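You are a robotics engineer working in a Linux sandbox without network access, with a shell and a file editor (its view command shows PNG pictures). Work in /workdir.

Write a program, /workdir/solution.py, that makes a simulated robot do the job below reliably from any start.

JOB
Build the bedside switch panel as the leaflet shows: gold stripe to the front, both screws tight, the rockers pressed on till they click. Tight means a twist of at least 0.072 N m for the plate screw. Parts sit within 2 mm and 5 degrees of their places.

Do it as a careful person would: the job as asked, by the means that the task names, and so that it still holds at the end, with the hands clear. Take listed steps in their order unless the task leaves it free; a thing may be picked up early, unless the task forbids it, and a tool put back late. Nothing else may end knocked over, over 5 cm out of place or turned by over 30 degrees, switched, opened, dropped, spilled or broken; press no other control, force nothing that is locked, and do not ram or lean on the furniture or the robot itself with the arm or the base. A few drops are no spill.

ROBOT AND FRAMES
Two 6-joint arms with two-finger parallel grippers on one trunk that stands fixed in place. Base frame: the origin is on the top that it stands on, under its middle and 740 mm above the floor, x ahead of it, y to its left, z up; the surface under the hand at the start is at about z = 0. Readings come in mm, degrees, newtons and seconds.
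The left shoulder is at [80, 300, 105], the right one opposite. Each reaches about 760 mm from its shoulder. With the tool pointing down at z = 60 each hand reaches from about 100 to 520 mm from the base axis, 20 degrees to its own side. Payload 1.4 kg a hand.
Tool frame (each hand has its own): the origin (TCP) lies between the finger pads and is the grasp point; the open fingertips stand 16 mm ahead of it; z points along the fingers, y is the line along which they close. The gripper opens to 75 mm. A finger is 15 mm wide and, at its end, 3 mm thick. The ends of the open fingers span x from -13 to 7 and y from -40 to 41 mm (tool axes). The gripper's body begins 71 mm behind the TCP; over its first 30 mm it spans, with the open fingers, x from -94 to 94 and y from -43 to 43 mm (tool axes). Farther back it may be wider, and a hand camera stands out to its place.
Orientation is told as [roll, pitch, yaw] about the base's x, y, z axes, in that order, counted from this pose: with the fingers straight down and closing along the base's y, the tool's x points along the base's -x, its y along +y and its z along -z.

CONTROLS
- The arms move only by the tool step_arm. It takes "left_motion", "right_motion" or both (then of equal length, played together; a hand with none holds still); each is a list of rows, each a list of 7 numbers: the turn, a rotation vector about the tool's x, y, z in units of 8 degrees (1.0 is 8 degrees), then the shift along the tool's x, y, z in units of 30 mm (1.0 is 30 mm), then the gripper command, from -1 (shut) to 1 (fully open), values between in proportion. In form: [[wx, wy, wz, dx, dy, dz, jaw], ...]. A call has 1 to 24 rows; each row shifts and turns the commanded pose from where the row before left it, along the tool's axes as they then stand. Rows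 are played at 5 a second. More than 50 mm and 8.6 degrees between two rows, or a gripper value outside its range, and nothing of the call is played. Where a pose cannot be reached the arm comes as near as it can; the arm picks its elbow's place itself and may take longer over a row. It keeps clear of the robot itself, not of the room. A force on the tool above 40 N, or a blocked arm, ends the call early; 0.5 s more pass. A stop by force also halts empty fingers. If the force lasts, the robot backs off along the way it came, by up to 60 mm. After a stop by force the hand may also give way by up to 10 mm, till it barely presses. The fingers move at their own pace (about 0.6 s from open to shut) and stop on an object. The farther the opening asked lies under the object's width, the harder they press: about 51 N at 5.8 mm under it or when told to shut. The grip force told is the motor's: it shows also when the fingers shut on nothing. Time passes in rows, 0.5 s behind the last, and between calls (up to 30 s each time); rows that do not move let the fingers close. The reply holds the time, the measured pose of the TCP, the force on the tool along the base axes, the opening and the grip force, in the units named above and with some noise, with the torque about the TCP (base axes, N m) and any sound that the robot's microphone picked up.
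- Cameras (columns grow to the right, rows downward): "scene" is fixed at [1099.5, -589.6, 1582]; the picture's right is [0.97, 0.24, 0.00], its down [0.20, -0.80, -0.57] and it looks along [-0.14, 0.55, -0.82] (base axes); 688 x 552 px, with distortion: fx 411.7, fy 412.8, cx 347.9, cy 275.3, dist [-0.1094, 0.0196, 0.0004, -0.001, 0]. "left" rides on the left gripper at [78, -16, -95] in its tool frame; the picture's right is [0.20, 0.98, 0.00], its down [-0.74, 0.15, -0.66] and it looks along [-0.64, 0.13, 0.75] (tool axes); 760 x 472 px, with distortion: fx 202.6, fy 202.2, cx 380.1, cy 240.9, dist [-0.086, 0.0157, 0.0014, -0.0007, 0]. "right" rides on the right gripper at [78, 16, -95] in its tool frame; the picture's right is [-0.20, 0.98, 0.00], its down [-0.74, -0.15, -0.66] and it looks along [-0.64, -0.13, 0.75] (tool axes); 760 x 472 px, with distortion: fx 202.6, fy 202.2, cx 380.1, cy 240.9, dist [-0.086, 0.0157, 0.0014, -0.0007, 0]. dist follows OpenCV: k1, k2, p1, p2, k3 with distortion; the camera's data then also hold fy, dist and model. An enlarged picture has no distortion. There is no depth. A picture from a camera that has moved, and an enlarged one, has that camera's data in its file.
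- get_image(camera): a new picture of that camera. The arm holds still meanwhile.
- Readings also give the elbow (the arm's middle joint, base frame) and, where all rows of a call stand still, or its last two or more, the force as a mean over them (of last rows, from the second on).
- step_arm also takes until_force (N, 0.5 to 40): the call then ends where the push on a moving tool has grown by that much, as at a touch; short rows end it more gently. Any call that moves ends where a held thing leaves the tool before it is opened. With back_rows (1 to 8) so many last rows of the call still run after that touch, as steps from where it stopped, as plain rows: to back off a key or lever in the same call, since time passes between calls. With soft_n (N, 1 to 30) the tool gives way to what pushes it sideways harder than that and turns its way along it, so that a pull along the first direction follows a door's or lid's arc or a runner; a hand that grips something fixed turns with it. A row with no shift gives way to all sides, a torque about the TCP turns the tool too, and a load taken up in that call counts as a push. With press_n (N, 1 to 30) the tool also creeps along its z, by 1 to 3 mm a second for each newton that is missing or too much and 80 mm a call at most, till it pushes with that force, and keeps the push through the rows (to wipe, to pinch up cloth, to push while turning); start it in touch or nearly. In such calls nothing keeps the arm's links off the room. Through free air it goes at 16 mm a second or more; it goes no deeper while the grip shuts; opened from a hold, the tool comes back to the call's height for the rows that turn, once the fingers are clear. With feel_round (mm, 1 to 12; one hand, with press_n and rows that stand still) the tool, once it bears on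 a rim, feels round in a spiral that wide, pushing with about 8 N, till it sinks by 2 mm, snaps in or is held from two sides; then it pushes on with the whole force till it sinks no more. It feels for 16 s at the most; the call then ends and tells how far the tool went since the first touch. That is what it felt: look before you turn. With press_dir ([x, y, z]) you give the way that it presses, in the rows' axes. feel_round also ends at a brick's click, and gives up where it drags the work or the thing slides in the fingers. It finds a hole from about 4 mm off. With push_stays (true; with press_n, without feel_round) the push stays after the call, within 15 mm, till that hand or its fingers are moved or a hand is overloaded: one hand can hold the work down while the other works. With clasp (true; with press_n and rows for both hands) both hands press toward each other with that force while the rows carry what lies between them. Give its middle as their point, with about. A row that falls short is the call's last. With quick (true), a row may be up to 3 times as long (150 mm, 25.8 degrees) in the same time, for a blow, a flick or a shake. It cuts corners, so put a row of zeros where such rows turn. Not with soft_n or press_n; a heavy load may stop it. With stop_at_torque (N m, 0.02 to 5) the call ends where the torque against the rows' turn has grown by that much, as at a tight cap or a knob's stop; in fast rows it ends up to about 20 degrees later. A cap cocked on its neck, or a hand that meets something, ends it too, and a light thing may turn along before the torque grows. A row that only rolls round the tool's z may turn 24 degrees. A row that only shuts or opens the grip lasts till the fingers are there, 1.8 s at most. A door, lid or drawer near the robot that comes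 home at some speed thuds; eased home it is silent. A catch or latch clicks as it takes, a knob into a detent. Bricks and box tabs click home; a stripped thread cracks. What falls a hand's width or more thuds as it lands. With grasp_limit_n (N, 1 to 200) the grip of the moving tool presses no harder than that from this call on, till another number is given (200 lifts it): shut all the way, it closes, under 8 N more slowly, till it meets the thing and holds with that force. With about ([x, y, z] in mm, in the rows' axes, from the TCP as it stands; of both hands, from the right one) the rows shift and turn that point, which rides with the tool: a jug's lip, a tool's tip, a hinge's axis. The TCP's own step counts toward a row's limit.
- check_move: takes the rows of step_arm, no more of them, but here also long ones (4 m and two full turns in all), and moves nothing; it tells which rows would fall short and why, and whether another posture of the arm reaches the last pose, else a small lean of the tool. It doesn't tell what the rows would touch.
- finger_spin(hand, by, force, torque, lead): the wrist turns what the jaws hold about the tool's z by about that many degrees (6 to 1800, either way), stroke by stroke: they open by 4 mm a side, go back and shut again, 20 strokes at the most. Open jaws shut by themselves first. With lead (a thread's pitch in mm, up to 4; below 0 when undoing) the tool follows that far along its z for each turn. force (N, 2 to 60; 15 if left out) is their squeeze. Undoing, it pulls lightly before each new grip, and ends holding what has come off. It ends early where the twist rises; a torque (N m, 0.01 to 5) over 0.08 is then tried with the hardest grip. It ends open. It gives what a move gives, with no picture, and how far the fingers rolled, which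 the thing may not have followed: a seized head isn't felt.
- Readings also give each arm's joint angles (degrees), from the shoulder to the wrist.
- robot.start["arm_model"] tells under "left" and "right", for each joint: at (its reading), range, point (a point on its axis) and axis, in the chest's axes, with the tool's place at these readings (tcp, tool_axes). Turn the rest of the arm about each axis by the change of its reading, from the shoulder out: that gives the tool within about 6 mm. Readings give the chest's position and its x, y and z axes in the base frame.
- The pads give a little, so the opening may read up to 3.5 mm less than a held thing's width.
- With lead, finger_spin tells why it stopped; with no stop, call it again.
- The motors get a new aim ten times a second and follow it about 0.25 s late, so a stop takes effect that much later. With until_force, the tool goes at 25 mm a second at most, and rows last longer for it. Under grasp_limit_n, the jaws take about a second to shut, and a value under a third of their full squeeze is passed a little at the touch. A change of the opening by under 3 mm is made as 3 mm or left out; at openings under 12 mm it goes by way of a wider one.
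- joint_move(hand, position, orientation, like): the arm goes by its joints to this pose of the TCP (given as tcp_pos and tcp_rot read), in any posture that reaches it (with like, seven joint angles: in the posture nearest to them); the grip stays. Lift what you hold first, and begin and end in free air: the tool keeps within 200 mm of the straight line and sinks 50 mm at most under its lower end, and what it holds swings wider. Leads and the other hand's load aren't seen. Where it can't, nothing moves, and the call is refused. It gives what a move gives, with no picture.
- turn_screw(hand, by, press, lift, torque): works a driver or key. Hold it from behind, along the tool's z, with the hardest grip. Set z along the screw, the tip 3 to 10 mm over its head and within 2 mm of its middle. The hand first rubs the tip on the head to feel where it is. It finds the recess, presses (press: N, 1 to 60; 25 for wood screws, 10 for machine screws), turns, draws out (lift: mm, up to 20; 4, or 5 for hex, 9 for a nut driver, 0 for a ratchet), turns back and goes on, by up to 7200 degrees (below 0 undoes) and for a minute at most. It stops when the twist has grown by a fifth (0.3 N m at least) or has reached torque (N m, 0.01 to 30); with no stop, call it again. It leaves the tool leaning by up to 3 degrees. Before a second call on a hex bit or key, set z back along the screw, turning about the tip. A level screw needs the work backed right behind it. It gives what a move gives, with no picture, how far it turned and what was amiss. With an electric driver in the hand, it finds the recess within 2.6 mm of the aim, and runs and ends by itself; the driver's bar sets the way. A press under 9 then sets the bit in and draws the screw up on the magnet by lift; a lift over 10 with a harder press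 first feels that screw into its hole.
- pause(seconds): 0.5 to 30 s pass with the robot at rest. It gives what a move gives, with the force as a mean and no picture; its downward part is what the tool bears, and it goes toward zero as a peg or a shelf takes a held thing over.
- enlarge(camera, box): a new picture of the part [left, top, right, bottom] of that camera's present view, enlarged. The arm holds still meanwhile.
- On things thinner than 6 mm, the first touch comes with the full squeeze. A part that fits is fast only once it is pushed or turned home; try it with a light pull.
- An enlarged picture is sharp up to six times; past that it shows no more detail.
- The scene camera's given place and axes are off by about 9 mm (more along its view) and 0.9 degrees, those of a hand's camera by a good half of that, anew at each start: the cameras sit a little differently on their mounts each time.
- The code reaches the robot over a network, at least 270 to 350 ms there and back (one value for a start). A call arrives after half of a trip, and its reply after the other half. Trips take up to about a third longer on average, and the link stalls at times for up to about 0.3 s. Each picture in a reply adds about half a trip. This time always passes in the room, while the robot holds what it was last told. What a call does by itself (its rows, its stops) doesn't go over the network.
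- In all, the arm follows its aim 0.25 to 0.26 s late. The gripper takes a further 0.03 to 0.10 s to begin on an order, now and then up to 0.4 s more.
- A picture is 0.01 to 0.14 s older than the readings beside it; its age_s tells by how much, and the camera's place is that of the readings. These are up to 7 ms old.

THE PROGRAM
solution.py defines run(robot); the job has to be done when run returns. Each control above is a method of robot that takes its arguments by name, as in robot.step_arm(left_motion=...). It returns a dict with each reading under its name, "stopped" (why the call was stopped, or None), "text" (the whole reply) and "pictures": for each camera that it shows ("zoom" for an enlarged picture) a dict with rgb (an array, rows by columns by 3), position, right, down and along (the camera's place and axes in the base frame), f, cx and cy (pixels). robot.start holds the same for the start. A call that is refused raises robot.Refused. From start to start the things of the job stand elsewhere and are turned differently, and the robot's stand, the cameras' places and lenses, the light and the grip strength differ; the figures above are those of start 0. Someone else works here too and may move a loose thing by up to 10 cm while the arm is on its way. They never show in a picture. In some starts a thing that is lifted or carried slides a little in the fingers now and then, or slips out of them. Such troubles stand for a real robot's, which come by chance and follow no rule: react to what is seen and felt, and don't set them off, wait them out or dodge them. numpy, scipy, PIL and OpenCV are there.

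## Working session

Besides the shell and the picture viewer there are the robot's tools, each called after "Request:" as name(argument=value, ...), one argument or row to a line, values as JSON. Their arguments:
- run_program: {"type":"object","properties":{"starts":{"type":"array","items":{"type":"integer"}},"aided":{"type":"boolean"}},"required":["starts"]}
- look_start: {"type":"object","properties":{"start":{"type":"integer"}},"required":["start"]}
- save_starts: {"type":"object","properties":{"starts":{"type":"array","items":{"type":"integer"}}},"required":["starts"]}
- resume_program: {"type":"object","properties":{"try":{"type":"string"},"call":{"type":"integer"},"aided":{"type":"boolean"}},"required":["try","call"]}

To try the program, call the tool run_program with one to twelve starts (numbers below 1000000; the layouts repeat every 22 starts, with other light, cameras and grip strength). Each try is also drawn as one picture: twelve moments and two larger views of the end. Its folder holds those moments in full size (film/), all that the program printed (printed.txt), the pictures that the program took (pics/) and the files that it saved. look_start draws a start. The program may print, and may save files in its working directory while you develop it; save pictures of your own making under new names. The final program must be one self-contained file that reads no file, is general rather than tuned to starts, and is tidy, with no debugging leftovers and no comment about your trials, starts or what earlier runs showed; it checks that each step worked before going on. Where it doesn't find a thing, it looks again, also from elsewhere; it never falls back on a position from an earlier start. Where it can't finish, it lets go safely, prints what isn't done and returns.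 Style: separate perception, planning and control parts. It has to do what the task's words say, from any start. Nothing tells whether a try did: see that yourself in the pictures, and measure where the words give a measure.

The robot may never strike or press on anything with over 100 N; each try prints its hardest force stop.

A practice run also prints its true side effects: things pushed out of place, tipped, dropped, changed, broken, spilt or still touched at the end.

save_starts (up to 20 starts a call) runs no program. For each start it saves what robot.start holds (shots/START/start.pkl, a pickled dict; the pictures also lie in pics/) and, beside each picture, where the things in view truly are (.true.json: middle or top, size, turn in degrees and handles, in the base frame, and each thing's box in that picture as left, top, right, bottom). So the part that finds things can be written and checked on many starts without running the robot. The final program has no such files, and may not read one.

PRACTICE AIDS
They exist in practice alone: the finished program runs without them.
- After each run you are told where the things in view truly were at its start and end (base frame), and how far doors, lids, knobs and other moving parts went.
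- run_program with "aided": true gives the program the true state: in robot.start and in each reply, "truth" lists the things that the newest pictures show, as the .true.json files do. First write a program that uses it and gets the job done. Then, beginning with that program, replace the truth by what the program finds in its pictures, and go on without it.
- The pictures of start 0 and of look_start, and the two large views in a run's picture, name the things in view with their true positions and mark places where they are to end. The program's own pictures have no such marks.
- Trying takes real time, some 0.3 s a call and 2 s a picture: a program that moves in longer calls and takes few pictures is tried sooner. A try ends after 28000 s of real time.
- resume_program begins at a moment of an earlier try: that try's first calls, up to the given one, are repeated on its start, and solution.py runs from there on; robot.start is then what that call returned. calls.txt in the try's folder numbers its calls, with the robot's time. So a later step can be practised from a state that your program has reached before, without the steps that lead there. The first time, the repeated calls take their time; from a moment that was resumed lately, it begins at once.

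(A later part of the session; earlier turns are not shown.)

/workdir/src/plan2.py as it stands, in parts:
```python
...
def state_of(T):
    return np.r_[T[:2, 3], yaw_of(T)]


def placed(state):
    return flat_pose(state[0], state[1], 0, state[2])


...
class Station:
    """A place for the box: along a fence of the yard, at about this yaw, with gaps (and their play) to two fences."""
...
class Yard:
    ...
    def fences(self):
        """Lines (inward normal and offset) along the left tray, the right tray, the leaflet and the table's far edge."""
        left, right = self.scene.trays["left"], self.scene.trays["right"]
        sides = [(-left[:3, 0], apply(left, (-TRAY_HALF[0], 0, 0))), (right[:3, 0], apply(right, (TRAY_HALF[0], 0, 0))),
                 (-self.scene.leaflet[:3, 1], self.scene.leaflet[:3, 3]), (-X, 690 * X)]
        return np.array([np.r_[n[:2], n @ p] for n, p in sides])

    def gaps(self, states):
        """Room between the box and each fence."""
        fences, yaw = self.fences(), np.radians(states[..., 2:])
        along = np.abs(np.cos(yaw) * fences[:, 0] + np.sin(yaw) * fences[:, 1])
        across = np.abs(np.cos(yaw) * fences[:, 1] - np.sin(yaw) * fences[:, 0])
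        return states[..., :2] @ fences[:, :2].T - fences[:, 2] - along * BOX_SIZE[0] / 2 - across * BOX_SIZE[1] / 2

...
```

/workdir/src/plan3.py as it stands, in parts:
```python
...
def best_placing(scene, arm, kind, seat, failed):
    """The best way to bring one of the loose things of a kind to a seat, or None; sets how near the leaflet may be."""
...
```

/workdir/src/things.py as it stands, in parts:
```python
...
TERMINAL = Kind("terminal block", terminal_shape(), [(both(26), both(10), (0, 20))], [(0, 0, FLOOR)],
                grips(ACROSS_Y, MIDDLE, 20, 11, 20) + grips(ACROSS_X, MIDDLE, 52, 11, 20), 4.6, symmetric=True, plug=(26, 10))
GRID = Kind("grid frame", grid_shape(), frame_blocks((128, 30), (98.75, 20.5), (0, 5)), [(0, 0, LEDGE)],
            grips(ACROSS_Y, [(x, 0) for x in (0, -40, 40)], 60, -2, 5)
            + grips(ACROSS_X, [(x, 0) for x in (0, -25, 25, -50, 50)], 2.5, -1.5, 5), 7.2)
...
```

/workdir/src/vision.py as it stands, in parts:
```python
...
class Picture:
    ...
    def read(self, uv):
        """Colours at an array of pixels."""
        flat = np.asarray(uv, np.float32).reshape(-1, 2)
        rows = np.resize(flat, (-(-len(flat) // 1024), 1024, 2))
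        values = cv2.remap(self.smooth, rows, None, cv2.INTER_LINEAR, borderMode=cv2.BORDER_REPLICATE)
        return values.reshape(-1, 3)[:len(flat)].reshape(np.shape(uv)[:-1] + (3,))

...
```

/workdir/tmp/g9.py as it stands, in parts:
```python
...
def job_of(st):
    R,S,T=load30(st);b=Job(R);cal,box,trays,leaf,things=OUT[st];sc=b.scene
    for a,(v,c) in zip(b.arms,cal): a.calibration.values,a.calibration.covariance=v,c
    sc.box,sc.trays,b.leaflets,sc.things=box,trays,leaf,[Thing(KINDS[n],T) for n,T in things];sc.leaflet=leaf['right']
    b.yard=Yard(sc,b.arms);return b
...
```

```bash
cd /workdir && cat src/build.py src/screw.py
```

```text
# ======================================================================================
# Control: taking the parts up and fitting them
# ======================================================================================


class Builder(Surveyor):
    """Fits every part but the screws."""

    NUDGES, PRESSES = (4, 8), (7, 11, 15, 18, 21, 24, 27, 30, 34, 38, 43, 48)

    def __init__(self, robot):
        super().__init__(robot)
        self.failed = []

    @staticmethod
    def close_up(arm, kind, *points):
        return arm.look(None if kind in (GRID, COVER) else np.vstack(points))

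    def sight(self, arm, thing):
        """Where a loose thing lies as the arm's camera sees it from here."""
        kind = thing.kind
        for shift in (5, 12):
            shot = self.close_up(arm, kind, apply(thing.pose, kind.corners_out(shift + 2, shift + 2, 2)))
            fit = spot(arm.calibration, shot, kind.shape, thing.pose, shift, shift)
            self.robot.note('sight', kind=kind.name, guess=thing.pose, fit=fit.pose, support=fit.support, amount=fit.amount, camera=shot.camera, tool=arm.tool, width=arm.width) #dev
            if fit.support > 0.37 + shift / 150 and fit.amount > 25:
                break
        else:
            raise Trouble(f"the {kind.name} is not where it was")
        seen = inv(shot.camera) @ fit.pose
        if thing.pose[2, 3] in (0, TRAY_FLOOR, BATTENS):
            arm.survey.add(object(), thing.pose[2, 3], shot, fit)
            arm.survey.adjust()
        T = arm.aim(shot).camera @ seen
        thing.pose = level_pose(T, thing.pose[2, 3])
        return level_pose(T, T[2, 3])

    def in_hand(self, arm, thing, held, shot, shift, margin):
        """The held thing's pose in the tool's frame; a new fit has to beat the known one by `margin`."""
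        shape, tool = thing.kind.shape, shot.camera @ inv(arm.calibration.lens)
        best = refine(shape, tool @ held, shot.pictures, PINNED)
        for reach, lead in ((shift, margin), (7, 0.08)):
            fit = spot_held(shot, shape, tool, held, reach)
            best = fit if fit.support > best.support + lead and fit.amount > 20 else best
            if best.support > 0.5:
                break
        self.robot.note('held', kind=thing.kind.name, guess=tool @ held, fit=best.pose, support=best.support, amount=best.amount, camera=shot.camera, tool=tool, width=arm.width) #dev
        if best.support < 0.33 or not arm.holding:
            raise Trouble(f"the {thing.kind.name} is not in the hand")
        held = inv(tool) @ best.pose
        arm.carry(thing.kind, held)
        return held

    def pick(self, arm, thing, grip):
        """Take a thing up and return its pose in the tool's frame."""
        kind = thing.kind
        self.use(arm).opening = Handling(self.scene, arm, thing).opening(grip, thing.pose) or min(grip.width + 7, 75)
        arm.travel(arm.over(thing.pose @ grip.pose, 30), self.scene.obstacles())
        for attempt in range(2):
            T = self.sight(arm, thing)
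            arm.land(T @ grip.pose, arm.over(T @ grip.pose, 12), TIP, (2.0, 1.0))
            opening = arm.opening
            arm.fingers(0, grasp_limit_n=200)
            if abs(arm.width - grip.width + 1.5) < 3.5:
                break
            self.robot.note('misgrip', width=arm.width, wanted=grip.width) #dev
            arm.release(max(opening, arm.width + 6))
        else:
            raise Trouble(f"the {kind.name} was not gripped")
        held = grip.squared(inv(arm.tool) @ T)
        arm.take(thing)
        arm.glide(arm.over(arm.tool, 35), 12)
        return self.in_hand(arm, thing, held, self.close_up(arm, kind, apply(arm.tool @ held, kind.corners_out(5, 5, 3))), 3.0, -1)

    def set_down(self, arm, thing, held, T):
        arm.travel(arm.over(T @ inv(held), 25), self.scene.obstacles(thing))
        held = self.in_hand(arm, thing, held, arm.look(apply(arm.tool @ held, thing.kind.corners_out(5, 5, 3))), 1.0, 0.05)
        arm.glide(shifted(T @ inv(held), -1.5 * Z), 8)
        thing.pose = level_pose(arm.tool @ held, T[2, 3])
        arm.release(arm.width + 13)

    def empty_hand(self, arm):
        """Put what the hand holds back where it was taken from, or lower it where it is, and lift the fingers clear."""
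        if arm.holding:
            thing, origin, _ = arm.taken
            self.scene.give = Scene.GIVES[-1]
            obstacles = self.scene.obstacles(thing)
            try:
                arm.glide(arm.over(arm.tool, 25))
                arm.travel(arm.over(origin, 25), obstacles)
                arm.glide(origin, 8)
            except Trouble:
                for _ in range(5):
                    arm.glide(shifted(arm.tool, -max(arm.room(arm.q, obstacles, arm.width), 0) * Z))
        arm.release(max(arm.width + 10, 16))

    def aim_at(self, arm, thing, held, seat, box, shift):
        """From over the seat: the box's pose as the camera sees it, and the thing's pose in the hand."""
        kind = thing.kind
        mouth = kind.corners_out(14, 10, 0) * (1, 1, 0) + kind.entry * Z
        shot = self.close_up(arm, kind, apply(box @ seat, mouth), apply(arm.tool @ held, kind.corners))
        held = self.in_hand(arm, thing, held, shot, 1.0, 0.05)
        shape = Shape().add(self.scene.assembly_shape(), inv(seat))
        fit = spot(arm.calibration, shot, shape, box @ seat, shift, 1.0, [(kind.shape, arm.tool @ held)])
        self.robot.note('seat', kind=kind.name, guess=box @ seat, fit=fit.pose, support=fit.support, amount=fit.amount, camera=shot.camera, tool=arm.tool, width=arm.width, held=held, seat=seat, inside=[(t.kind.name, t.seat) for t in self.scene.things if t.seat is not None]) #dev
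        if fit.support < 0.4:
            raise Trouble("the box is not where it was")
        return fit.pose @ inv(seat), held

    def insert(self, arm, placing, held):
        """Lower a held thing into its seat, one corner first; returns the box's pose as the arm sees it."""
        thing, kind, seat, box = placing.thing, placing.thing.kind, placing.seat, self.scene.box

        def over(height, side=np.zeros(3)):
            return shifted(box @ seat @ kind.dipped(side @ seat[:3, :3]) @ inv(held), height * Z)

        def offset():
            return apply(inv(box), (arm.tool @ held)[:3, 3]) - seat[:3, 3]

        first = np.array([-1.0, 1.0, 0]) * (kind.plug is not None)
        arm.travel(arm.over(over(kind.entry, first), 18), self.scene.obstacles(thing))
        box, held = self.aim_at(arm, thing, held, seat, box, 6)
        for attempt in range(8):
            side = first * (1, (-1) ** (attempt // 2), 0)
            arm.land(over(kind.entry + 4, side), arm.over(over(kind.entry + 4, side), 10), held[:3, 3], (1.5, 2.0))
            box, held = self.aim_at(arm, thing, held, seat, box, 1.5)
            short, point, snaps = Handling(self.scene, arm, thing).short(seat @ inv(held), arm.width), held[:3, 3], arm.snaps
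            log = [offset()] #dev
            arm.glide(over(kind.entry - 2, side), 4)
            log.append(offset()) #dev
            if side.any():
                way = box[:3, :3] @ (side * ((-1.6, -2.0, 0) if kind.hollow else (2.5, 3.2, 0)))
                arm.bear([-2 * Z, -3 * Z, -Z], point)
                arm.bear([0.6 * way - 2 * Z, way - 2 * Z, way - 2 * Z, way - 4 * Z, 0.6 * way - 4 * Z, 0.2 * way - 3 * Z], point)
            log.append(offset()) #dev
            arm.glide(over(short - 1), 3, (-2 * Z, point))
            log.append(offset()) #dev
            if offset()[2] > short + 1.5:
                arm.bear([-4 * Z, -6 * Z, -6 * Z, -3 * Z], point)
            arm.bear([-Z, 0 * Z], point)
            log.append(offset()) #dev
            limit = 2.9 if kind is ROCKER else max(short + 2.5, kind.entry - min(4.5, 0.6 * kind.entry))
            if kind is ROCKER and offset()[2] < limit:
                self.press(arm, point, self.PRESSES, snaps)
                log.append(offset()) #dev
            self.robot.note('insert', kind=kind.name, log=np.array(log), short=short) #dev
            if offset()[2] < limit + 5 * (arm.snaps > snaps):
                return box
        raise Trouble(f"the {kind.name} does not go in")

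    def press(self, arm, point, forces, snaps):
        """Press down with a point of the tool, harder and harder, till more snaps than these have been heard."""
        borne = 0
        for force in forces:
            if arm.snaps > snaps:
                break
            borne = force * arm.bear([(1.5 - force) * Z] + [-force * Z] * 3, point)
            if not borne:
                break
        self.robot.note('press', force=borne, snapped=arm.snaps > snaps, read=arm.force) #dev
        if borne:
            arm.bear([-borne * share * Z for share in (0.6, 0.3, 0.1, 0)], point)

    def poke(self, arm, placing, T, snaps):
        """Press on the middle of a thing that stands at T, with shut fingers."""
        kind, R = placing.thing.kind, (T @ placing.grip.pose)[:3, :3]
        heights = SHUT_FINGERS @ R[2]
        point = SHUT_FINGERS[heights < heights.min() + 0.5].mean(0)
        touch = pose(apply(T, kind.high[2] * Z) - R @ point, R)
        arm.glide(arm.over(touch, 14))
        arm.fingers(0)
        arm.land(shifted(touch, 3 * Z), arm.over(touch, 12), point, (1.5, 1.5))
        arm.glide(shifted(touch, -2 * Z), 3)
        self.press(arm, point, self.PRESSES if kind is ROCKER else self.NUDGES, snaps)
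        arm.glide(arm.over(touch, 20))
        arm.fingers(placing.grip.width + 8)
        arm.glide(arm.over(T @ placing.grip.pose, 30))

    def inspect(self, arm, thing, seat):
        """A fitted thing's pose in its seat's frame, and the seat's pose as the arm sees it."""
        kind, rest = thing.kind, Shape().add(self.scene.assembly_shape(thing), inv(thing.seat))
        for attempt in range(3):
            region = apply(seat, kind.corners_out(14, 10, 2))
            if attempt:
                self.face(arm, region, (150, 190, 240), skip=10 * (attempt - 1))
            shot = self.close_up(arm, kind, region)
            fit, frame = spot_seated(arm.calibration, shot, kind.shape, rest, seat)
            self.robot.note('check', kind=kind.name, guess=frame, fit=frame @ fit.pose, support=fit.support, amount=fit.amount, camera=shot.camera, tool=arm.tool, width=arm.width) #dev
            if fit.support > 0.38 and fit.amount > 20:
                self.scene.box = level_pose(frame @ inv(thing.seat), 0)
                return fit.pose, frame
        self.scene.things.remove(thing)
        raise Trouble(f"the {kind.name} is not to be seen in its place")

    def settled(self, arm, placing, seat, snaps):
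        """Whether a thing that was let go is home, if need be after a press; if not, it counts as loose again."""
        thing = placing.thing
        for attempt in range(3):
            seen, seat = self.inspect(arm, thing, seat)
            if arm.snaps > snaps if thing.kind is ROCKER else seen[2, 3] < 1.8 + 0.3 * attempt:
                return True
            if thing.kind in (GRID, COVER) or attempt == 2:
                break
            self.poke(arm, placing, seat @ seen, snaps)
        thing.pose, thing.seat = level_pose(seat @ seen, (seat @ seen)[2, 3]), None
        return False

    def fetch(self, arm, kind, seat):
        """Choose a thing of this kind and take it up as its seat needs; returns the placing and the thing's pose in the hand."""
        for thing in self.scene.loose(kind):
            if not thing.front_known:
                thing.pose, thing.front_known = self.turned_right(arm, kind, thing.pose), True
        placing = best_placing(self.scene, arm, kind, seat, self.failed)
        if placing is None:
            raise Trouble(f"no {kind.name} is found within reach")
        self.robot.note('choice', kind=kind.name, cost=placing.cost, grip=(placing.grip.turn, placing.grip.lean, placing.grip.centre, placing.short), first=placing.first and (placing.first.turn, placing.first.lean), staging=placing.staging, give=self.scene.give) #dev
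        if placing.first:
            self.set_down(arm, placing.thing, self.pick(arm, placing.thing, placing.first), placing.staging)
        return placing, self.pick(arm, placing.thing, placing.grip)

    def fit_part(self, arm, kind, seat):
        placing, held = self.fetch(arm, kind, seat)
        self.failed.append(placing.grip)
        for attempt in range(3):
            if attempt:
                held = self.pick(arm, placing.thing, placing.grip)
            snaps = arm.snaps
            box = self.insert(arm, placing, held)
            placing.thing.seat = placing.seat
            arm.release(placing.grip.width + (4 if placing.short else 8))
            if self.settled(arm, placing, box @ placing.seat, snaps):
                self.failed.clear()
                return
        raise Trouble(f"the {kind.name} does not go home")


# ======================================================================================
# Control: the screws
# ======================================================================================


class Finisher(Builder):
    """Runs the screws in with the fingers."""

    THREAD, PITCH, TWIST = SHANK - (COVER_TOP - LEDGE), 0.8, 0.09

    def __init__(self, robot):
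        super().__init__(robot)
        self.turned = 0.0

    def sight_screw(self, arm, block, hole):
        """Where the tip of the screw in this hole of the block is, as the arm's camera sees it from here."""
        shape = Shape().add(BLOCK.shape)
        for at in self.scene.racked:
            shape.add(SCREW.shape, pose(at))
        for shift in (5, 12):
            shot = arm.look(apply(block.pose, np.vstack([BLOCK.corners_out(shift, shift + 2, 0), BLOCK.corners + 17 * Z])))
            fit = spot(arm.calibration, shot, shape, block.pose, shift, shift)
            self.robot.note('sight', kind=BLOCK.name, guess=block.pose, fit=fit.pose, support=fit.support, amount=fit.amount, camera=shot.camera, tool=arm.tool, width=arm.width) #dev
            if fit.support > 0.37 + shift / 150:
                break
        else:
            raise Trouble("the screws' block is not where it was")
        block.pose = level_pose(fit.pose, block.pose[2, 3])
        own = refine(SCREW.shape, pose(apply(fit.pose, hole)), shot.pictures, [0.5, 0.5] + [0.05] * 4, [(BLOCK.shape, fit.pose)], reach=1)
        self.robot.note('sight', kind=SCREW.name, guess=pose(apply(fit.pose, hole)), fit=own.pose, support=own.support, amount=own.amount, camera=shot.camera, tool=arm.tool, width=arm.width) #dev
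        return own.pose[:3, 3]

    def screw_in_hand(self, arm, held, shot):
        tool = shot.camera @ inv(arm.calibration.lens)
        fit = spot_held_screw(shot, tool, held)
        self.robot.note('held', kind=SCREW.name, guess=tool @ held, fit=fit.pose, support=fit.support, amount=fit.amount, camera=shot.camera, tool=tool, width=arm.width) #dev
        if not arm.holding:
            raise Trouble("the screw is not in the hand")
        return inv(tool) @ fit.pose if fit.support > 0.3 else held

    def take_screw(self, arm, grip):
        """Draw a screw out of its block and return its pose in the tool's frame."""
        scene, deeper, opening = self.scene, shifted(grip.pose, -2.5 * Z), 22
        if not scene.loose(BLOCK) or not scene.racked:
            raise Trouble("no screw is found")
        block, hole = scene.loose(BLOCK)[0], scene.racked[0]
        tip, obstacles = apply(block.pose, hole), scene.obstacles(hole)

        def room(yaw):
            poses = [flat_pose(*(tip + h * Z), yaw) @ deeper for h in (6, 30)]
            return min(min(arm.kinematics.margin(T) - 4, arm.room(arm.calibration.joints(T), obstacles, opening), 9) for T in poses)

        yaw = max(range(-180, 180, 10), key=lambda yaw: room(yaw) - abs(yaw) / 100)
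        self.robot.note('screwpick', yaw=yaw, room=room(yaw)) #dev
        self.use(arm).opening = opening
        arm.travel(shifted(flat_pose(*tip, yaw) @ deeper, 28 * Z), scene.obstacles())
        T = flat_pose(*self.sight_screw(arm, block, hole), yaw)
        arm.land(T @ deeper, shifted(T @ deeper, 12 * Z), TIP, (1.2, 1.0))
        if not self.grip_head(arm):
            scene.racked = scene.racked[::-1] if len(scene.racked) > 1 else [other for other in BLOCK_HOLES if other is not hole]
            raise Trouble("the screw was not gripped")
        held = inv(arm.tool) @ T
        held[1, 3] = 0
        arm.take(hole)
        arm.carry(SCREW, held)
        arm.glide(shifted(arm.tool, 30 * Z), 8)
        return self.screw_in_hand(arm, held, arm.look(apply(arm.tool @ held, SCREW.corners_out(8, 8, 4))))

    @staticmethod
    def grip_head(arm):
        arm.fingers(0, grasp_limit_n=200)
        return abs(arm.width - 2 * HEAD + 0.8) < 2.0

    def see_hole(self, arm, seat, hole, shift, held=None):
        """A picture of the cover round a screw's seat, and that seat's pose in it; `hole` is the pose expected."""
        near = apply(hole, [(-np.sign(seat[0, 3]) * x, y, SHANK) for x in (-18, 32) for y in both(44)])
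        others = [] if held is None else [(SCREW.shape, arm.tool @ held)]
        shape = Shape().add(self.scene.assembly_shape(only=COVER), inv(seat))
        for reach in (shift, 12):
            shot = arm.look(np.vstack([near] + [apply(T, SCREW.corners) for _, T in others]))
            fit = spot(arm.calibration, shot, shape, hole, reach, reach / 4 + 0.5, others)
            self.robot.note('seat', kind=SCREW.name, guess=hole, fit=fit.pose, support=fit.support, amount=fit.amount, camera=shot.camera, tool=arm.tool, width=arm.width, held=held, seat=seat, inside=[(COVER.name, COVER.seats[0])]) #dev
            if fit.support > 0.45:
                return shot, fit.pose
        raise Trouble("the cover is not where it was")

    def start_screw(self, arm, seat, spin, held):
        """Lower a held screw through the cover and the grid onto its thread; returns the seat's pose as the arm sees it."""
        def over(height):
            return flat_pose(*(hole[:3, 3] + height * Z), spin.first) @ inv(held)

        def height():
            return (arm.tool @ held)[2, 3] - hole[2, 3]

        for attempt in range(3):
            hole = self.scene.box @ seat
            arm.travel(arm.over(over(SHANK), 16), self.scene.obstacles(arm.taken[0]))
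            try:
                hole = self.see_hole(arm, seat, hole, 5, held)[1]
                break
            except Trouble:
                self.see_box(arm, 15, 6)
        for attempt in range(20):
            arm.land(over(SHANK + 3), over(SHANK + 11), held[:3, 3], (0.9, 1.2))
            shot, hole = self.see_hole(arm, seat, hole, 1.5, held)
            held = self.screw_in_hand(arm, held, shot)
            log = [(arm.tool @ held)[:3, 3] - hole[:3, 3]] #dev
            arm.glide(over(SHANK - 4), 3)
            log.append((arm.tool @ held)[:3, 3] - hole[:3, 3]) #dev
            if height() > SHANK - 2.2:
                # The tip rests on the cover, which shows how far along the line of sight it truly is.
                shot, hole = self.see_hole(arm, seat, hole, 1.5, held)
                ray = (arm.tool @ held)[:3, 3] - shot.camera[:3, 3]
                slide = 0.7 * np.clip(SHANK - height(), -2, 2) * ray / ray[2]
                held = self.screw_in_hand(arm, inv(arm.tool) @ shifted(arm.tool @ held, slide), shot)
                log += [slide, (arm.tool @ held)[:3, 3] - hole[:3, 3]] #dev
                self.robot.note('insert', kind=SCREW.name, log=np.array(log), short=-1) #dev
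                continue
            for force in (0, 1.0, 1.8):
                if force:
                    arm.bear([(force * np.cos(a), force * np.sin(a), -2.5) for a in np.radians(range(0, 721, 45))] + [-2 * Z], held[:3, 3])
                arm.glide(over(self.THREAD - 3), 3)
                log.append((arm.tool @ held)[:3, 3] - hole[:3, 3]) #dev
                if height() < self.THREAD + 2.2:
                    self.robot.note('insert', kind=SCREW.name, log=np.array(log), short=0) #dev
                    return hole
            self.robot.note('insert', kind=SCREW.name, log=np.array(log), short=-2) #dev
        raise Trouble("the screw does not find its hole")

    def screw_height(self, arm, seat, hole):
        """How far a screw's head stands above the cover, and its seat's pose as the arm sees it."""
        shot, hole = self.see_hole(arm, seat, hole, 1.5)
        fit = locate(SCREW.shape, pose(hole[:3, 3] + 4 * Z), shot.pictures, lattice(x=(0.5, 0.5), y=(0.5, 0.5), z=(6, 0.5)), 0.5,
                     [0.4, 0.4, 5, 0.05, 0.05, 0.05], [(COVER.shape, hole @ inv(seat) @ COVER.seats[0])])
        self.robot.note('check', kind=SCREW.name, guess=pose(hole[:3, 3]), fit=fit.pose, support=fit.support, amount=fit.amount, camera=shot.camera, tool=arm.tool, width=arm.width) #dev
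        return fit.pose[2, 3] - hole[2, 3], hole

    @staticmethod
    def sweep(arm, spin, point, angles, push=0.0, **options):
        path = [arm.calibration.joints(spin.tool(point, turned)) for turned in np.linspace(*angles, 15)[1:]]
        return arm.drive(path, 38, [arm.bias(-push * Z, TIP, q) for q in path] if push else None, **options)

    def stroke(self, arm, spin, point):
        """Grip a screw's head, turn it, open and go back; returns the angle made and whether the twist ended it."""
        if arm.opening:
            miss = arm.miss(spin.tool(point), TIP)[:3]
            if np.hypot(*miss[:2]) > 2 or abs(miss[2]) > 1.2:
                arm.land(spin.tool(point), spin.tool(point + 7 * Z), TIP, (1.5, 1.0))
            if not self.grip_head(arm):
                self.robot.note('misgrip', width=arm.width) #dev
                arm.release(spin.OPEN, 12)
                return 0.0, False
        done = self.sweep(arm, spin, point, (0, spin.sweep), 2.5, stop_at_torque=self.TWIST)
        twisted = "torque" in (arm.stopped or "")
        angle = wrap(spin.first - yaw_of(arm.tool @ inv(spin.grip.pose)) - 90) + 90
        r = self.robot._last #dev
        self.robot.note('stroke', turned=angle, tip=(arm.tool @ inv(spin.grip.pose))[:3, 3] - point, lag=arm.lag[5], torque=r['left_torque'][2] * 100, grip=r['left_grasp_force'], width=arm.width, twisted=twisted) #dev
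        arm.fingers(spin.OPEN)
        if not done:
            arm.glide(shifted(arm.tool, 12 * Z))
            arm.resume()
        self.sweep(arm, spin, point + (0.5 if done else 12) * Z, (angle, 0))
        self.turned += spin.sweep
        return angle, twisted

    def tighten(self, arm, seat, hole, spin):
        """Turn a screw till it is down and the twist has ended two strokes, the last of them at once."""
        height, stops = max(self.THREAD - self.PITCH * self.turned / 360, 0), []
        for count in range(int(14 * 360 / spin.sweep)):
            angle, twisted = self.stroke(arm, spin, hole[:3, 3] + max(height - 2.5, 0.3) * Z)
            height -= self.PITCH * angle / 360
            if count % 3 == 0 or angle < spin.sweep - 15 or twisted:
                seen, hole = self.screw_height(arm, seat, hole)
                if twisted and angle < 40 and any(stops[-3:]) and seen < 3 and self.turned > 5 * 360:
                    return
                height = np.clip(seen - 2, height, 10)
            stops.append(twisted)
        raise Trouble("the screw does not come tight")

    def fit_screw(self, arm, seat):
        scene = self.scene
        spin = best_spinning(scene, arm, seat)
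        if spin is None:
            raise Trouble("the screw's hole is out of reach")
        self.robot.note('spin', lean=spin.grip.lean, first=spin.first, sweep=spin.sweep, give=scene.give) #dev
        if scene.seated_at(seat):
            self.use(arm).opening = spin.OPEN
            arm.travel(arm.over(spin.tool((scene.box @ seat)[:3, 3]), 25), scene.obstacles())
            hole = self.see_hole(arm, seat, scene.box @ seat, 5)[1]
        else:
            hole, screw = self.start_screw(arm, seat, spin, self.take_screw(arm, spin.grip)), Thing(SCREW, None)
            scene.racked.remove(arm.taken[0])
            scene.things.append(screw)
            screw.seat, arm.taken, arm.load, self.turned = seat, None, NO_LOAD, 0.0
        self.tighten(arm, seat, hole, spin)
        arm.release(spin.OPEN, 20)
```

```bash
cd /workdir && cat src/survey.py src/find.py
```

```text
# ======================================================================================
# Control: getting to know the arms and the table
# ======================================================================================


class Surveyor(Bench):
    """Calibrates each arm on what it sees, and keeps the list of the things that lie about."""

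    POSTURES = np.array([(40, 13, 91, 66, 120, -108), (-5, 18, 70, 78, 79, -14), (-4, 26, 68, 58, 60, 106), (-30, 17, 81, 76, 71, 97)], float)
    STOCK = {"left": {SWITCH: 5, JACK: 1, SOCKET: 1, DRIVER: 1, BLOCK: 1, ROCKER: 5}, "right": {GRID: 1, COVER: 1, TERMINAL: 1}}
    TELLS = {BOX: ((100, 134), both(30), (40, 47)), GRID: ((60, 128), both(30), (5,)),
             COVER: (both(30), both(52), (8,)), JACK: (both(14), both(20), (MODULE_TOP,))}

    def __init__(self, robot):
        super().__init__(robot)
        self.dice = np.random.default_rng(0)
        self.unknown = Obstacles().add(np.eye(4), (330, 700), both(600), (0, 140))
        self.unknown.add(flat_pose(318, 0, 0, 90) @ LEANING, both(245), (0, 305), (-25, 0))

    def tour(self, arm, obstacles, elsewhere):
        """Wide pictures of the arm's half of the table, from the usual postures or from others near them."""
        shots = []
        for q in self.POSTURES:
            others = (q + self.dice.uniform(-1, 1, 6) * (6, 4, 4, 4, 9, 6) for _ in range(50 * elsewhere))
            arm.travel(arm.calibration.tool(next((u for u in others if arm.room(u, obstacles, 75) > 8), q)), obstacles)
            shots.append(arm.look(None))
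        return shots

    def get_bearings(self):
        """Calibrate both arms and find everything."""
        for arm in self.arms:
            arm.resume()
            arm.glide(pose(np.r_[arm.tool[:2, 3] + (20, 0), 190], rot("y", -15) @ DOWN), 30)
            for attempt in range(4):
                shots = self.tour(arm, self.unknown, attempt > 0)
                if self.calibrate(arm, shots):
                    break
            else:
                raise Trouble(f"the {arm.side} camera does not show the box, its tray and the leaflet")
            arm.travel(arm.calibration.tool(self.REST - (0, 5, 0, 0, 0, 0)), self.unknown)
        self.yard = Yard(self.scene, self.arms)
        self.see_box(self.right, 10, 4)
        self.scene.box = self.turned_right(self.right, BOX, self.scene.box)

    def calibrate(self, arm, shots):
        """Start an arm's calibration afresh from its fingers, the box and the things on its tray; False if one is not seen."""
        arm.calibration = calibration = Calibration(arm.kinematics, arm.calibration.mount)
        arm.survey = survey = Survey(calibration)
        pics = [shot.pictures[0] for shot in shots]
        for pic in pics:
            pic.pose, pic.hidden_by = calibration.lens, []
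        fit = locate(hand_shape(arm.width), np.eye(4), pics, lattice(x=(9, 3), y=(9, 1.5), z=(9, 3)), 1.5, [5, 5, 5, 0.7, 0.7, 0.7])
        survey.add_fingers(calibration.lens, fit)
        survey.adjust()
        over_yard = arm.aim(shots[2])
        offsets = lattice(x=(9, 3), y=(9, 3), z=(16, 4), roll=(3, 3), pitch=(3, 3), yaw=(3, 1.5))
        fit = max((locate(BOX.shape, T, over_yard.pictures, offsets, 2.5, [20] * 3 + [5] * 3)
                   for T in scan(BOX.shape, over_yard.pictures, self.YARD, 0, 5, 3)), key=lambda fit: fit.support)
        self.robot.note('find', what='box', fit=fit.pose, support=fit.support) #dev
        if fit.support < 0.5:
            return False
        survey.add("box", 0.0, over_yard, fit)
        survey.adjust()
        tray = scan(TRAY, self.aimed(arm, shots), ((400, 560), arm.kinematics.sign * np.array([200, 440])), 0, 5, 1)[0]
        tray = flat_pose(*tray[:3, 3], 90 + wrap(yaw_of(tray), 90))
        if self.learn(arm, shots[::-1], "tray", TRAY, tray, 6) < 2:
            return False
        self.scene.trays[arm.side] = survey.places["tray"]
        if not self.find_leaflet(arm, shots, flat_pose(305, 0, 0, 90)):
            return False
        for thing in self.stock(arm, shots):
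            if thing.kind is not DRIVER:
                self.learn(arm, shots, object(), thing.kind.shape, thing.pose, 3)
        survey.forget("tray")
        survey.adjust()
        self.scene.box = level_pose(survey.places["box"], 0)
        self.take_in(arm, shots)
        return self.find_leaflet(arm, shots, self.scene.leaflet)

    @staticmethod
    def aimed(arm, shots):
        return [arm.aim(shot).pictures[0] for shot in shots]

    def learn(self, arm, shots, key, shape, T, shift):
        """Adjust the calibration to a thing near T in each shot that shows it well; returns how many did."""
        count = 0
        for shot in shots:
            if arm.aim(shot).pictures[0].open_view(apply(T, shape.corners)).mean() > 0.45:
                fit = spot(arm.calibration, shot, shape, arm.survey.places.get(key, T), shift, 2)
                if fit.support > 0.5:
                    arm.survey.add(key, T[2, 3], shot, fit)
                    arm.survey.adjust(1)
                    count += 1
        return count

    def find_leaflet(self, arm, shots, guess):
        offsets = lattice(x=(24, 4), y=(60, 4), yaw=(6, 1.5))
        fit = locate(LEAFLET, guess, self.aimed(arm, shots), offsets, 3, [50, 50, 0.3, 0.1, 0.1, 5])
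        self.robot.note('find', what='leaflet', fit=fit.pose, support=fit.support) #dev
        if fit.support > 0.45:
            self.scene.leaflet = self.leaflets[arm.side] = level_pose(fit.pose, 0)
        return fit.support > 0.45

    def wanted(self, arm):
        """How many things of each kind should lie loose on the arm's side."""
        return {kind: count - len(self.scene.holds(kind)) for kind, count in self.STOCK[arm.side].items()}

    def stock(self, arm, shots):
        """The loose things on the arm's side that these shots show."""
        pics, found = self.aimed(arm, shots), []
        known = [] if self.scene.box is None else [Thing(BOX, self.scene.box)]
        for kind, count in self.wanted(arm).items():
            if count:
                found += search(kind, count, pics, ((210, 665), arm.kinematics.sign * np.array([40, 570])), self.scene, known + found)
        return found

    def take_in(self, arm, shots):
        """Note where the arm's tray and the loose things on its side now are."""
        scene, found = self.scene, self.stock(arm, shots)
        fit = locate(TRAY, scene.trays[arm.side], self.aimed(arm, shots), lattice(x=(16, 2), y=(16, 2), yaw=(6, 1)), 2,
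                     [15, 15, 0.3, 0.1, 0.1, 5], [(thing.kind.shape, thing.pose) for thing in found])
        self.robot.note('find', what='tray', fit=fit.pose, support=fit.support) #dev
        if fit.support > 0.4:
            scene.trays[arm.side] = level_pose(fit.pose, 0)
        scene.renew(self.STOCK[arm.side], found)
        self.robot.note('stock', side=arm.side, things=[(t.kind.name, t.pose) for t in found]) #dev

    def complete(self, arm, kinds):
        """Whether all the loose things of these kinds have been found."""
        wanted = self.wanted(arm)
        return all(len(self.scene.loose(kind)) >= wanted[kind] for kind in kinds if kind in wanted)

    def look_round(self, arm):
        """Find the things on the arm's side anew, from more places while one is missing."""
        shots = []
        for attempt in range(3):
            shots += self.tour(self.use(arm), self.scene.obstacles(), attempt > 0)
            self.take_in(arm, shots)
            if self.complete(arm, self.STOCK[arm.side]):
                break
        self.find_leaflet(arm, shots, self.leaflets[arm.side])
        arm.leant = False

    def turned_right(self, arm, kind, T):
        """T, or T turned half round, as close pictures of the telling end of a thing show it to be."""
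        region, lead = np.array(list(itertools.product(*self.TELLS[kind])), float), 0.0
        region = min((region, region * (-1, 1, 1)), key=lambda end: np.linalg.norm(apply(T, end).mean(0) - arm.kinematics.base))
        for attempt in range(4):
            self.face(self.use(arm), apply(T, region), (170, 220, 280), skip=10 * attempt)
            shot = arm.look(apply(T, region + np.sign(region - region.mean(0)) * (8, 8, 0)))
            fit = spot(arm.calibration, shot, kind.shape, T, 5, 3)
            if fit.support > 0.4:
                lead += facing(kind.shape, fit.pose, shot.pictures)
            self.robot.note('facing', kind=kind.name, lead=lead, support=fit.support) #dev
            if abs(lead) > 0.2:
                return T @ pose(R=rot("z", 0 if lead > 0 else 180))
        raise Trouble(f"the front of the {kind.name} can't be told from its back")


# ======================================================================================
# Perception: finding the things on the table
# ======================================================================================

# For each kind: a hue (red and blue against green, as logarithms) and the x's, y's and z at which it shows.
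RED, BLUE, WHITE, ORANGE, GREEN, WOOD = (0.55, -0.17), (-0.28, 0.3), (0.02, -0.09), (0.46, -0.52), (-0.28, -0.38), (0.3, -0.42)
PAINT = {SWITCH: (RED, (0,), (-3, 0, 3), 30.5), JACK: (BLUE, both(5), both(15), MODULE_TOP),
         SOCKET: (WHITE, both(5), both(12), MODULE_TOP), ROCKER: (WHITE, both(4), (-12, 0, 12), 11),
         TERMINAL: (ORANGE, (-15, -5, 5, 15), both(5), 20), GRID: (GREEN, (-110, -50, 50, 110), both(25), 5),
         COVER: (WHITE, (-110, -50, 50, 110), both(31), 8), BLOCK: (WOOD, (-8, 0, 8), both(4), BLOCK_TOP),
         DRIVER: (RED, (-8, 0, 8), (-8, 0, 8), 100)}


def off_hue(colours, hue):
    colours = colours + 4
    return np.linalg.norm(np.clip(np.log(colours[..., ::2] / colours[..., 1:2]), -0.55, 0.55) - hue, axis=-1)


def off_colour(kind, T, pics):
    """How far the hue of a thing at T lies from that of its kind."""
    hue, xs, ys, z = PAINT[kind]
    points = apply(T, [(x, y, z) for x in xs for y in ys])
    colours = [pic.read(pic.project(points)) for pic in pics if pic.clear(points).all()]
    return off_hue(np.median(np.vstack(colours), 0), hue) if colours else 1.0


def upper_edges(shape, spacing):
    """Points, directions (radians) and weights along the level edges of a shape that show from above."""
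    e = shape.edges[(shape.edges[:, 8] > 0.9) & (shape.edges[:, 2] == shape.edges[:, 5])]
    way = e[:, 3:6] - e[:, 0:3]
    length = np.linalg.norm(way, axis=1)
    count = np.ceil(length / spacing).astype(int)
    index = np.repeat(np.arange(len(e)), count)
    fraction = np.concatenate([(np.arange(n) + 0.5) / n for n in count])
    points = e[index, 0:3] + fraction[:, None] * way[index]
    shown = ~shape.hides(points + 0.3 * Z, 1e4 * Z)
    weights = (e[:, 13] * length / count)[index][shown]
    return points[shown], np.arctan2(way[:, 1], way[:, 0])[index][shown], weights / weights.sum()


def evidence(pics, points, blur, hue):
    """At an array of points, as a mean over the pictures: edge strength along 12 level directions, then a hue's presence."""
    total, amount = np.full((13, *points.shape[:2]), 0.005), 0.05
    for pic in pics:
        uv = pic.project(points)
        dx, dy = pic.project(points + X) - uv, pic.project(points + Y) - uv
        weight = pic.open_view(points) * np.minimum(np.abs(dx[..., 0] * dy[..., 1] - dx[..., 1] * dy[..., 0]), 1)
        shrink, maps = pic.edge_maps(max(2, round(0.75 * blur)))
        u, v = (np.clip((uv[..., i] + 0.5) / shrink + 1, 0, maps.shape[2 - i] - 1).astype(int) for i in (0, 1))
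        for k, a in enumerate(np.arange(12) * np.pi / 12):
            along = np.cos(a) * dx + np.sin(a) * dy
            total[k] += weight * maps[np.round(np.arctan2(along[..., 0], -along[..., 1]) * 12 / np.pi).astype(int) % 12, v, u]
        total[12] += weight * np.exp(-(off_hue(pic.read(uv), hue) / 0.3) ** 2)
        amount = amount + weight
    return (total / amount).astype(np.float32)


def scan(shape, pics, area, level, blur, count, paint=(WHITE, (), (), 0)):
    """The flat poses within an area (x and y ranges) at which a shape's upper edges and paint best meet the pictures."""
    points, directions, weights = upper_edges(shape, 3 * blur)
    painted = np.array([(x, y, paint[3]) for x in paint[1] for y in paint[2]]).reshape(-1, 3)
    points, weights = np.vstack([points, painted]), np.r_[weights, np.full(len(painted), 0.3) / max(len(painted), 1)]
    radius = np.linalg.norm(points[:, :2], axis=1).max()
    rim = int(radius / blur) + 2
    xs, ys = (np.arange(min(span) - rim * blur, max(span) + rim * blur, blur) for span in area)
    cells = np.stack(np.meshgrid(xs, ys, 0.0, indexing="ij"), -1)[:, :, 0]
    heights = np.round(points[:, 2] / blur) * blur
    plans = {h: evidence(pics, cells + (level + h) * Z, blur, paint[0]) for h in set(heights)}
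    size, yaws = np.array(cells.shape[:2]) - 2 * rim, np.arange(-90, 90, np.degrees(1.1 * blur / radius))
    scores = np.zeros((len(yaws), *size), np.float32)
    for score, yaw in zip(scores, yaws):
        places = np.round((points @ rot("z", yaw).T)[:, :2] / blur).astype(int) + rim
        layers = np.r_[np.round((directions + np.radians(yaw)) * 12 / np.pi) % 12, [12] * len(painted)].astype(int)
        for (i, j), layer, h, weight in zip(places, layers, heights, weights):
            score += weight * plans[h][layer, i:i + size[0], j:j + size[1]]
    best = scores.max(0)
    peaks = np.argwhere(best == ndimage.maximum_filter(best, 5))
    peaks = peaks[np.argsort(-best[tuple(peaks.T)])[:count]]
    return [flat_pose(xs[i + rim], ys[j + rim], level, yaws[scores[:, i, j].argmax()]) for i, j in peaks]


def overlap(a, b):
    """Whether two things stand in one another's place."""
    return any((np.abs(apply(inv(one.pose), other.pose[:3, 3])[:2]) < one.kind.high[:2] + other.kind.high[:2].min() - 4).all()
               for one, other in ((a, b), (b, a)))


def search(kind, count, pics, area, scene, known):
    """Up to `count` loose things of a kind in an area, clear of the known ones; their front may be either side."""
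    rise, blur = (BATTENS / TRAY_FLOOR, 4) if kind in (GRID, COVER) else (1, 2)
    offsets, fits = lattice(x=(blur + 1, 1.5), y=(blur + 1, 1.5), yaw=(12 / blur, 6 / blur)), []
    for T in scan(kind.shape, pics, area, rise * TRAY_FLOOR, blur, 3 * count + 3, PAINT[kind]):
        T[2, 3] = rise * scene.level_at(T[:3, 3])
        taken = scene.behind_leaflet(T[:3, 3]) or any(overlap(Thing(kind, T), other) for other in known)
        if not taken and off_colour(kind, T, pics) < 0.35:
            fit = locate(kind.shape, T, pics, offsets, 1.5, [4, 4, 1, 0.2, 0.2, 6], tries=1)
            merit = fit.support - 1.5 * max(off_colour(kind, fit.pose, pics) - 0.15, 0)
            MERITS.append((kind, merit, fit, off_colour(kind, fit.pose, pics))) #dev
            if merit > 0.36 and fit.amount > 10:
                fits.append((merit, Thing(kind, flat_pose(*fit.pose[:2, 3], T[2, 3], yaw_of(fit.pose)))))
    found = []
    for _, thing in sorted(fits, key=lambda item: -item[0]):
        if len(found) < count and not any(overlap(thing, other) for other in found):
            found.append(thing)
    return found


def facing(shape, T, pics):
    """Above 0 if the pictures show a lopsided shape turned as at T, below 0 if they show it turned half round."""
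    marks, doubt = shape.lopsided(), [1, 1, 1, 0.2, 0.2, 0.5]
    one, other = (support_at(marks, refine(shape, T @ pose(R=rot("z", turn)), pics, doubt).pose, pics) for turn in (0, 180))
    return one - other
MERITS = [] #dev
```

```bash
cd /workdir && cat > tmp/g10.py <<'E'
exec(open('tmp/g9.py').read().split("def dry")[0])
def at(b,yaw,wanted,dyaw=0):
    s=Station(b.yard,yaw,wanted);s.state[2]+=dyaw
    normals=b.yard.fences()[s.fences,:2];s.state[:2]+=np.linalg.solve(normals,s.gap-b.yard.gaps(s.state)[s.fences]);b.scene.box=placed(s.state);return s.state
def desc(sc,p): return 'NONE' if p is None else f"{p.grip.lean}{'x' if p.grip.turn%180 else 'y'}{f's{p.short:.0f}' if p.short else ''}{f'R{p.first.lean}' if p.first else ''}g{sc.give}"
if __name__=='__main__':
  for st in map(int,sys.argv[1:]):
    b=job_of(st);sc=b.scene;sc.leaflet=b.leaflets['right']
    print(st,'leaf',state_of(sc.leaflet).round(0),'tray',state_of(sc.trays['right']).round(0))
    for gt in (2,7,13):
        line=f' tray {gt}:'
        for gl in (4,14,24,40,60):
            s=at(b,0,{1:(gt,1),2:(gl,1)})
            p=best_placing(sc,b.right,TERMINAL,TERMINAL.seats[0],[]);d=desc(sc,p)
            p=best_placing(sc,b.right,GRID,GRID.seats[0],[])
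            line+=f' {gl}({s[0]:.0f},{s[1]:.0f}) {d}/{desc(sc,p)}'
        print(line,flush=True)
E
(./py tmp/g10.py 17 11 > tmp/o1.txt &) ; ./py tmp/g10.py 19 12; sleep 5; cat tmp/o1.txt
```

```text
19 leaf [317. -45.  91.] tray [ 470. -306.   91.]
 tray 2: 4(458,-112) NONE/40yg-5 14(468,-112) NONE/30yg-2 24(478,-111) NONE/30yg0 40(494,-111) NONE/NONE 60(514,-111) NONE/NONE
 tray 7: 4(457,-107) NONE/30yg-2 14(467,-107) NONE/30yg-2 24(477,-106) NONE/30yg3 40(493,-106) NONE/NONE 60(513,-106) NONE/NONE
 tray 13: 4(457,-101) NONE/30yg-2 14(467,-101) NONE/30yg-2 24(477,-100) NONE/30yg10 40(493,-100) NONE/NONE 60(513,-100) NONE/NONE
12 leaf [303.  -1.  91.] tray [ 481. -298.   81.]
 tray 2: 4(451,-97) 30xg-5/25yg-5 14(461,-98) 30xg-5/30yg-5 24(471,-100) 30xg-5/30yg-5 40(488,-102) 30xg-5/35yg-5 60(508,-105) -10xR20g-5/40yg-5
 tray 7: 4(451,-92) 30xg-5/30yg-5 14(461,-93) 30xg-5/30yg-5 24(471,-95) 30xg-5/35yg-5 40(487,-97) 30xg-5/35yg-5 60(508,-100) 30xg-5/40yg-5
 tray 13: 4(451,-85) 30xg-5/30yg-5 14(461,-87) 35xg-5/30yg-5 24(471,-89) 35xg-5/35yg-5 40(487,-91) 30xg-5/40yg-5 60(507,-94) 30xg-5/40yg-2
17 leaf [307. -35.  93.] tray [ 483. -338.   86.]
 tray 2: 4(456,-141) 30yR20g10/20yg0 14(466,-142) NONE/30yg10 24(476,-142) NONE/NONE 40(492,-143) NONE/NONE 60(512,-145) NONE/NONE
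 tray 7: 4(455,-136) 30yR20g10/20yg6 14(465,-137) NONE/NONE 24(475,-137) NONE/NONE 40(492,-138) NONE/NONE 60(512,-140) NONE/NONE
 tray 13: 4(455,-130) NONE/20yg10 14(465,-131) NONE/NONE 24(475,-131) NONE/NONE 40(491,-132) NONE/NONE 60(511,-134) NONE/NONE
11 leaf [298.  36.  92.] tray [ 475. -295.   88.]
 tray 2: 4(444,-99) 20xg-5/0yg-5 14(454,-99) 20xg-5/0yg-5 24(464,-100) 20xg-5/0yg-5 40(480,-100) 20xg-5/5xg-5 60(500,-101) 20xg-5/5yg-5
 tray 7: 4(444,-94) 20xg-5/0yg-5 14(454,-94) 20xg-5/0yg-5 24(464,-95) 20xg-5/0yg-5 40(480,-95) 20xg-5/5yg-5 60(500,-96) 20xg-5/5yg-5
 tray 13: 4(444,-88) 20xg-5/0yg-5 14(454,-88) 20xg-5/0yg-5 24(464,-89) 20xg-5/0yg-5 40(480,-89) 20xg-5/5yg-5 60(500,-90) 20xg-5/10yg-5
```

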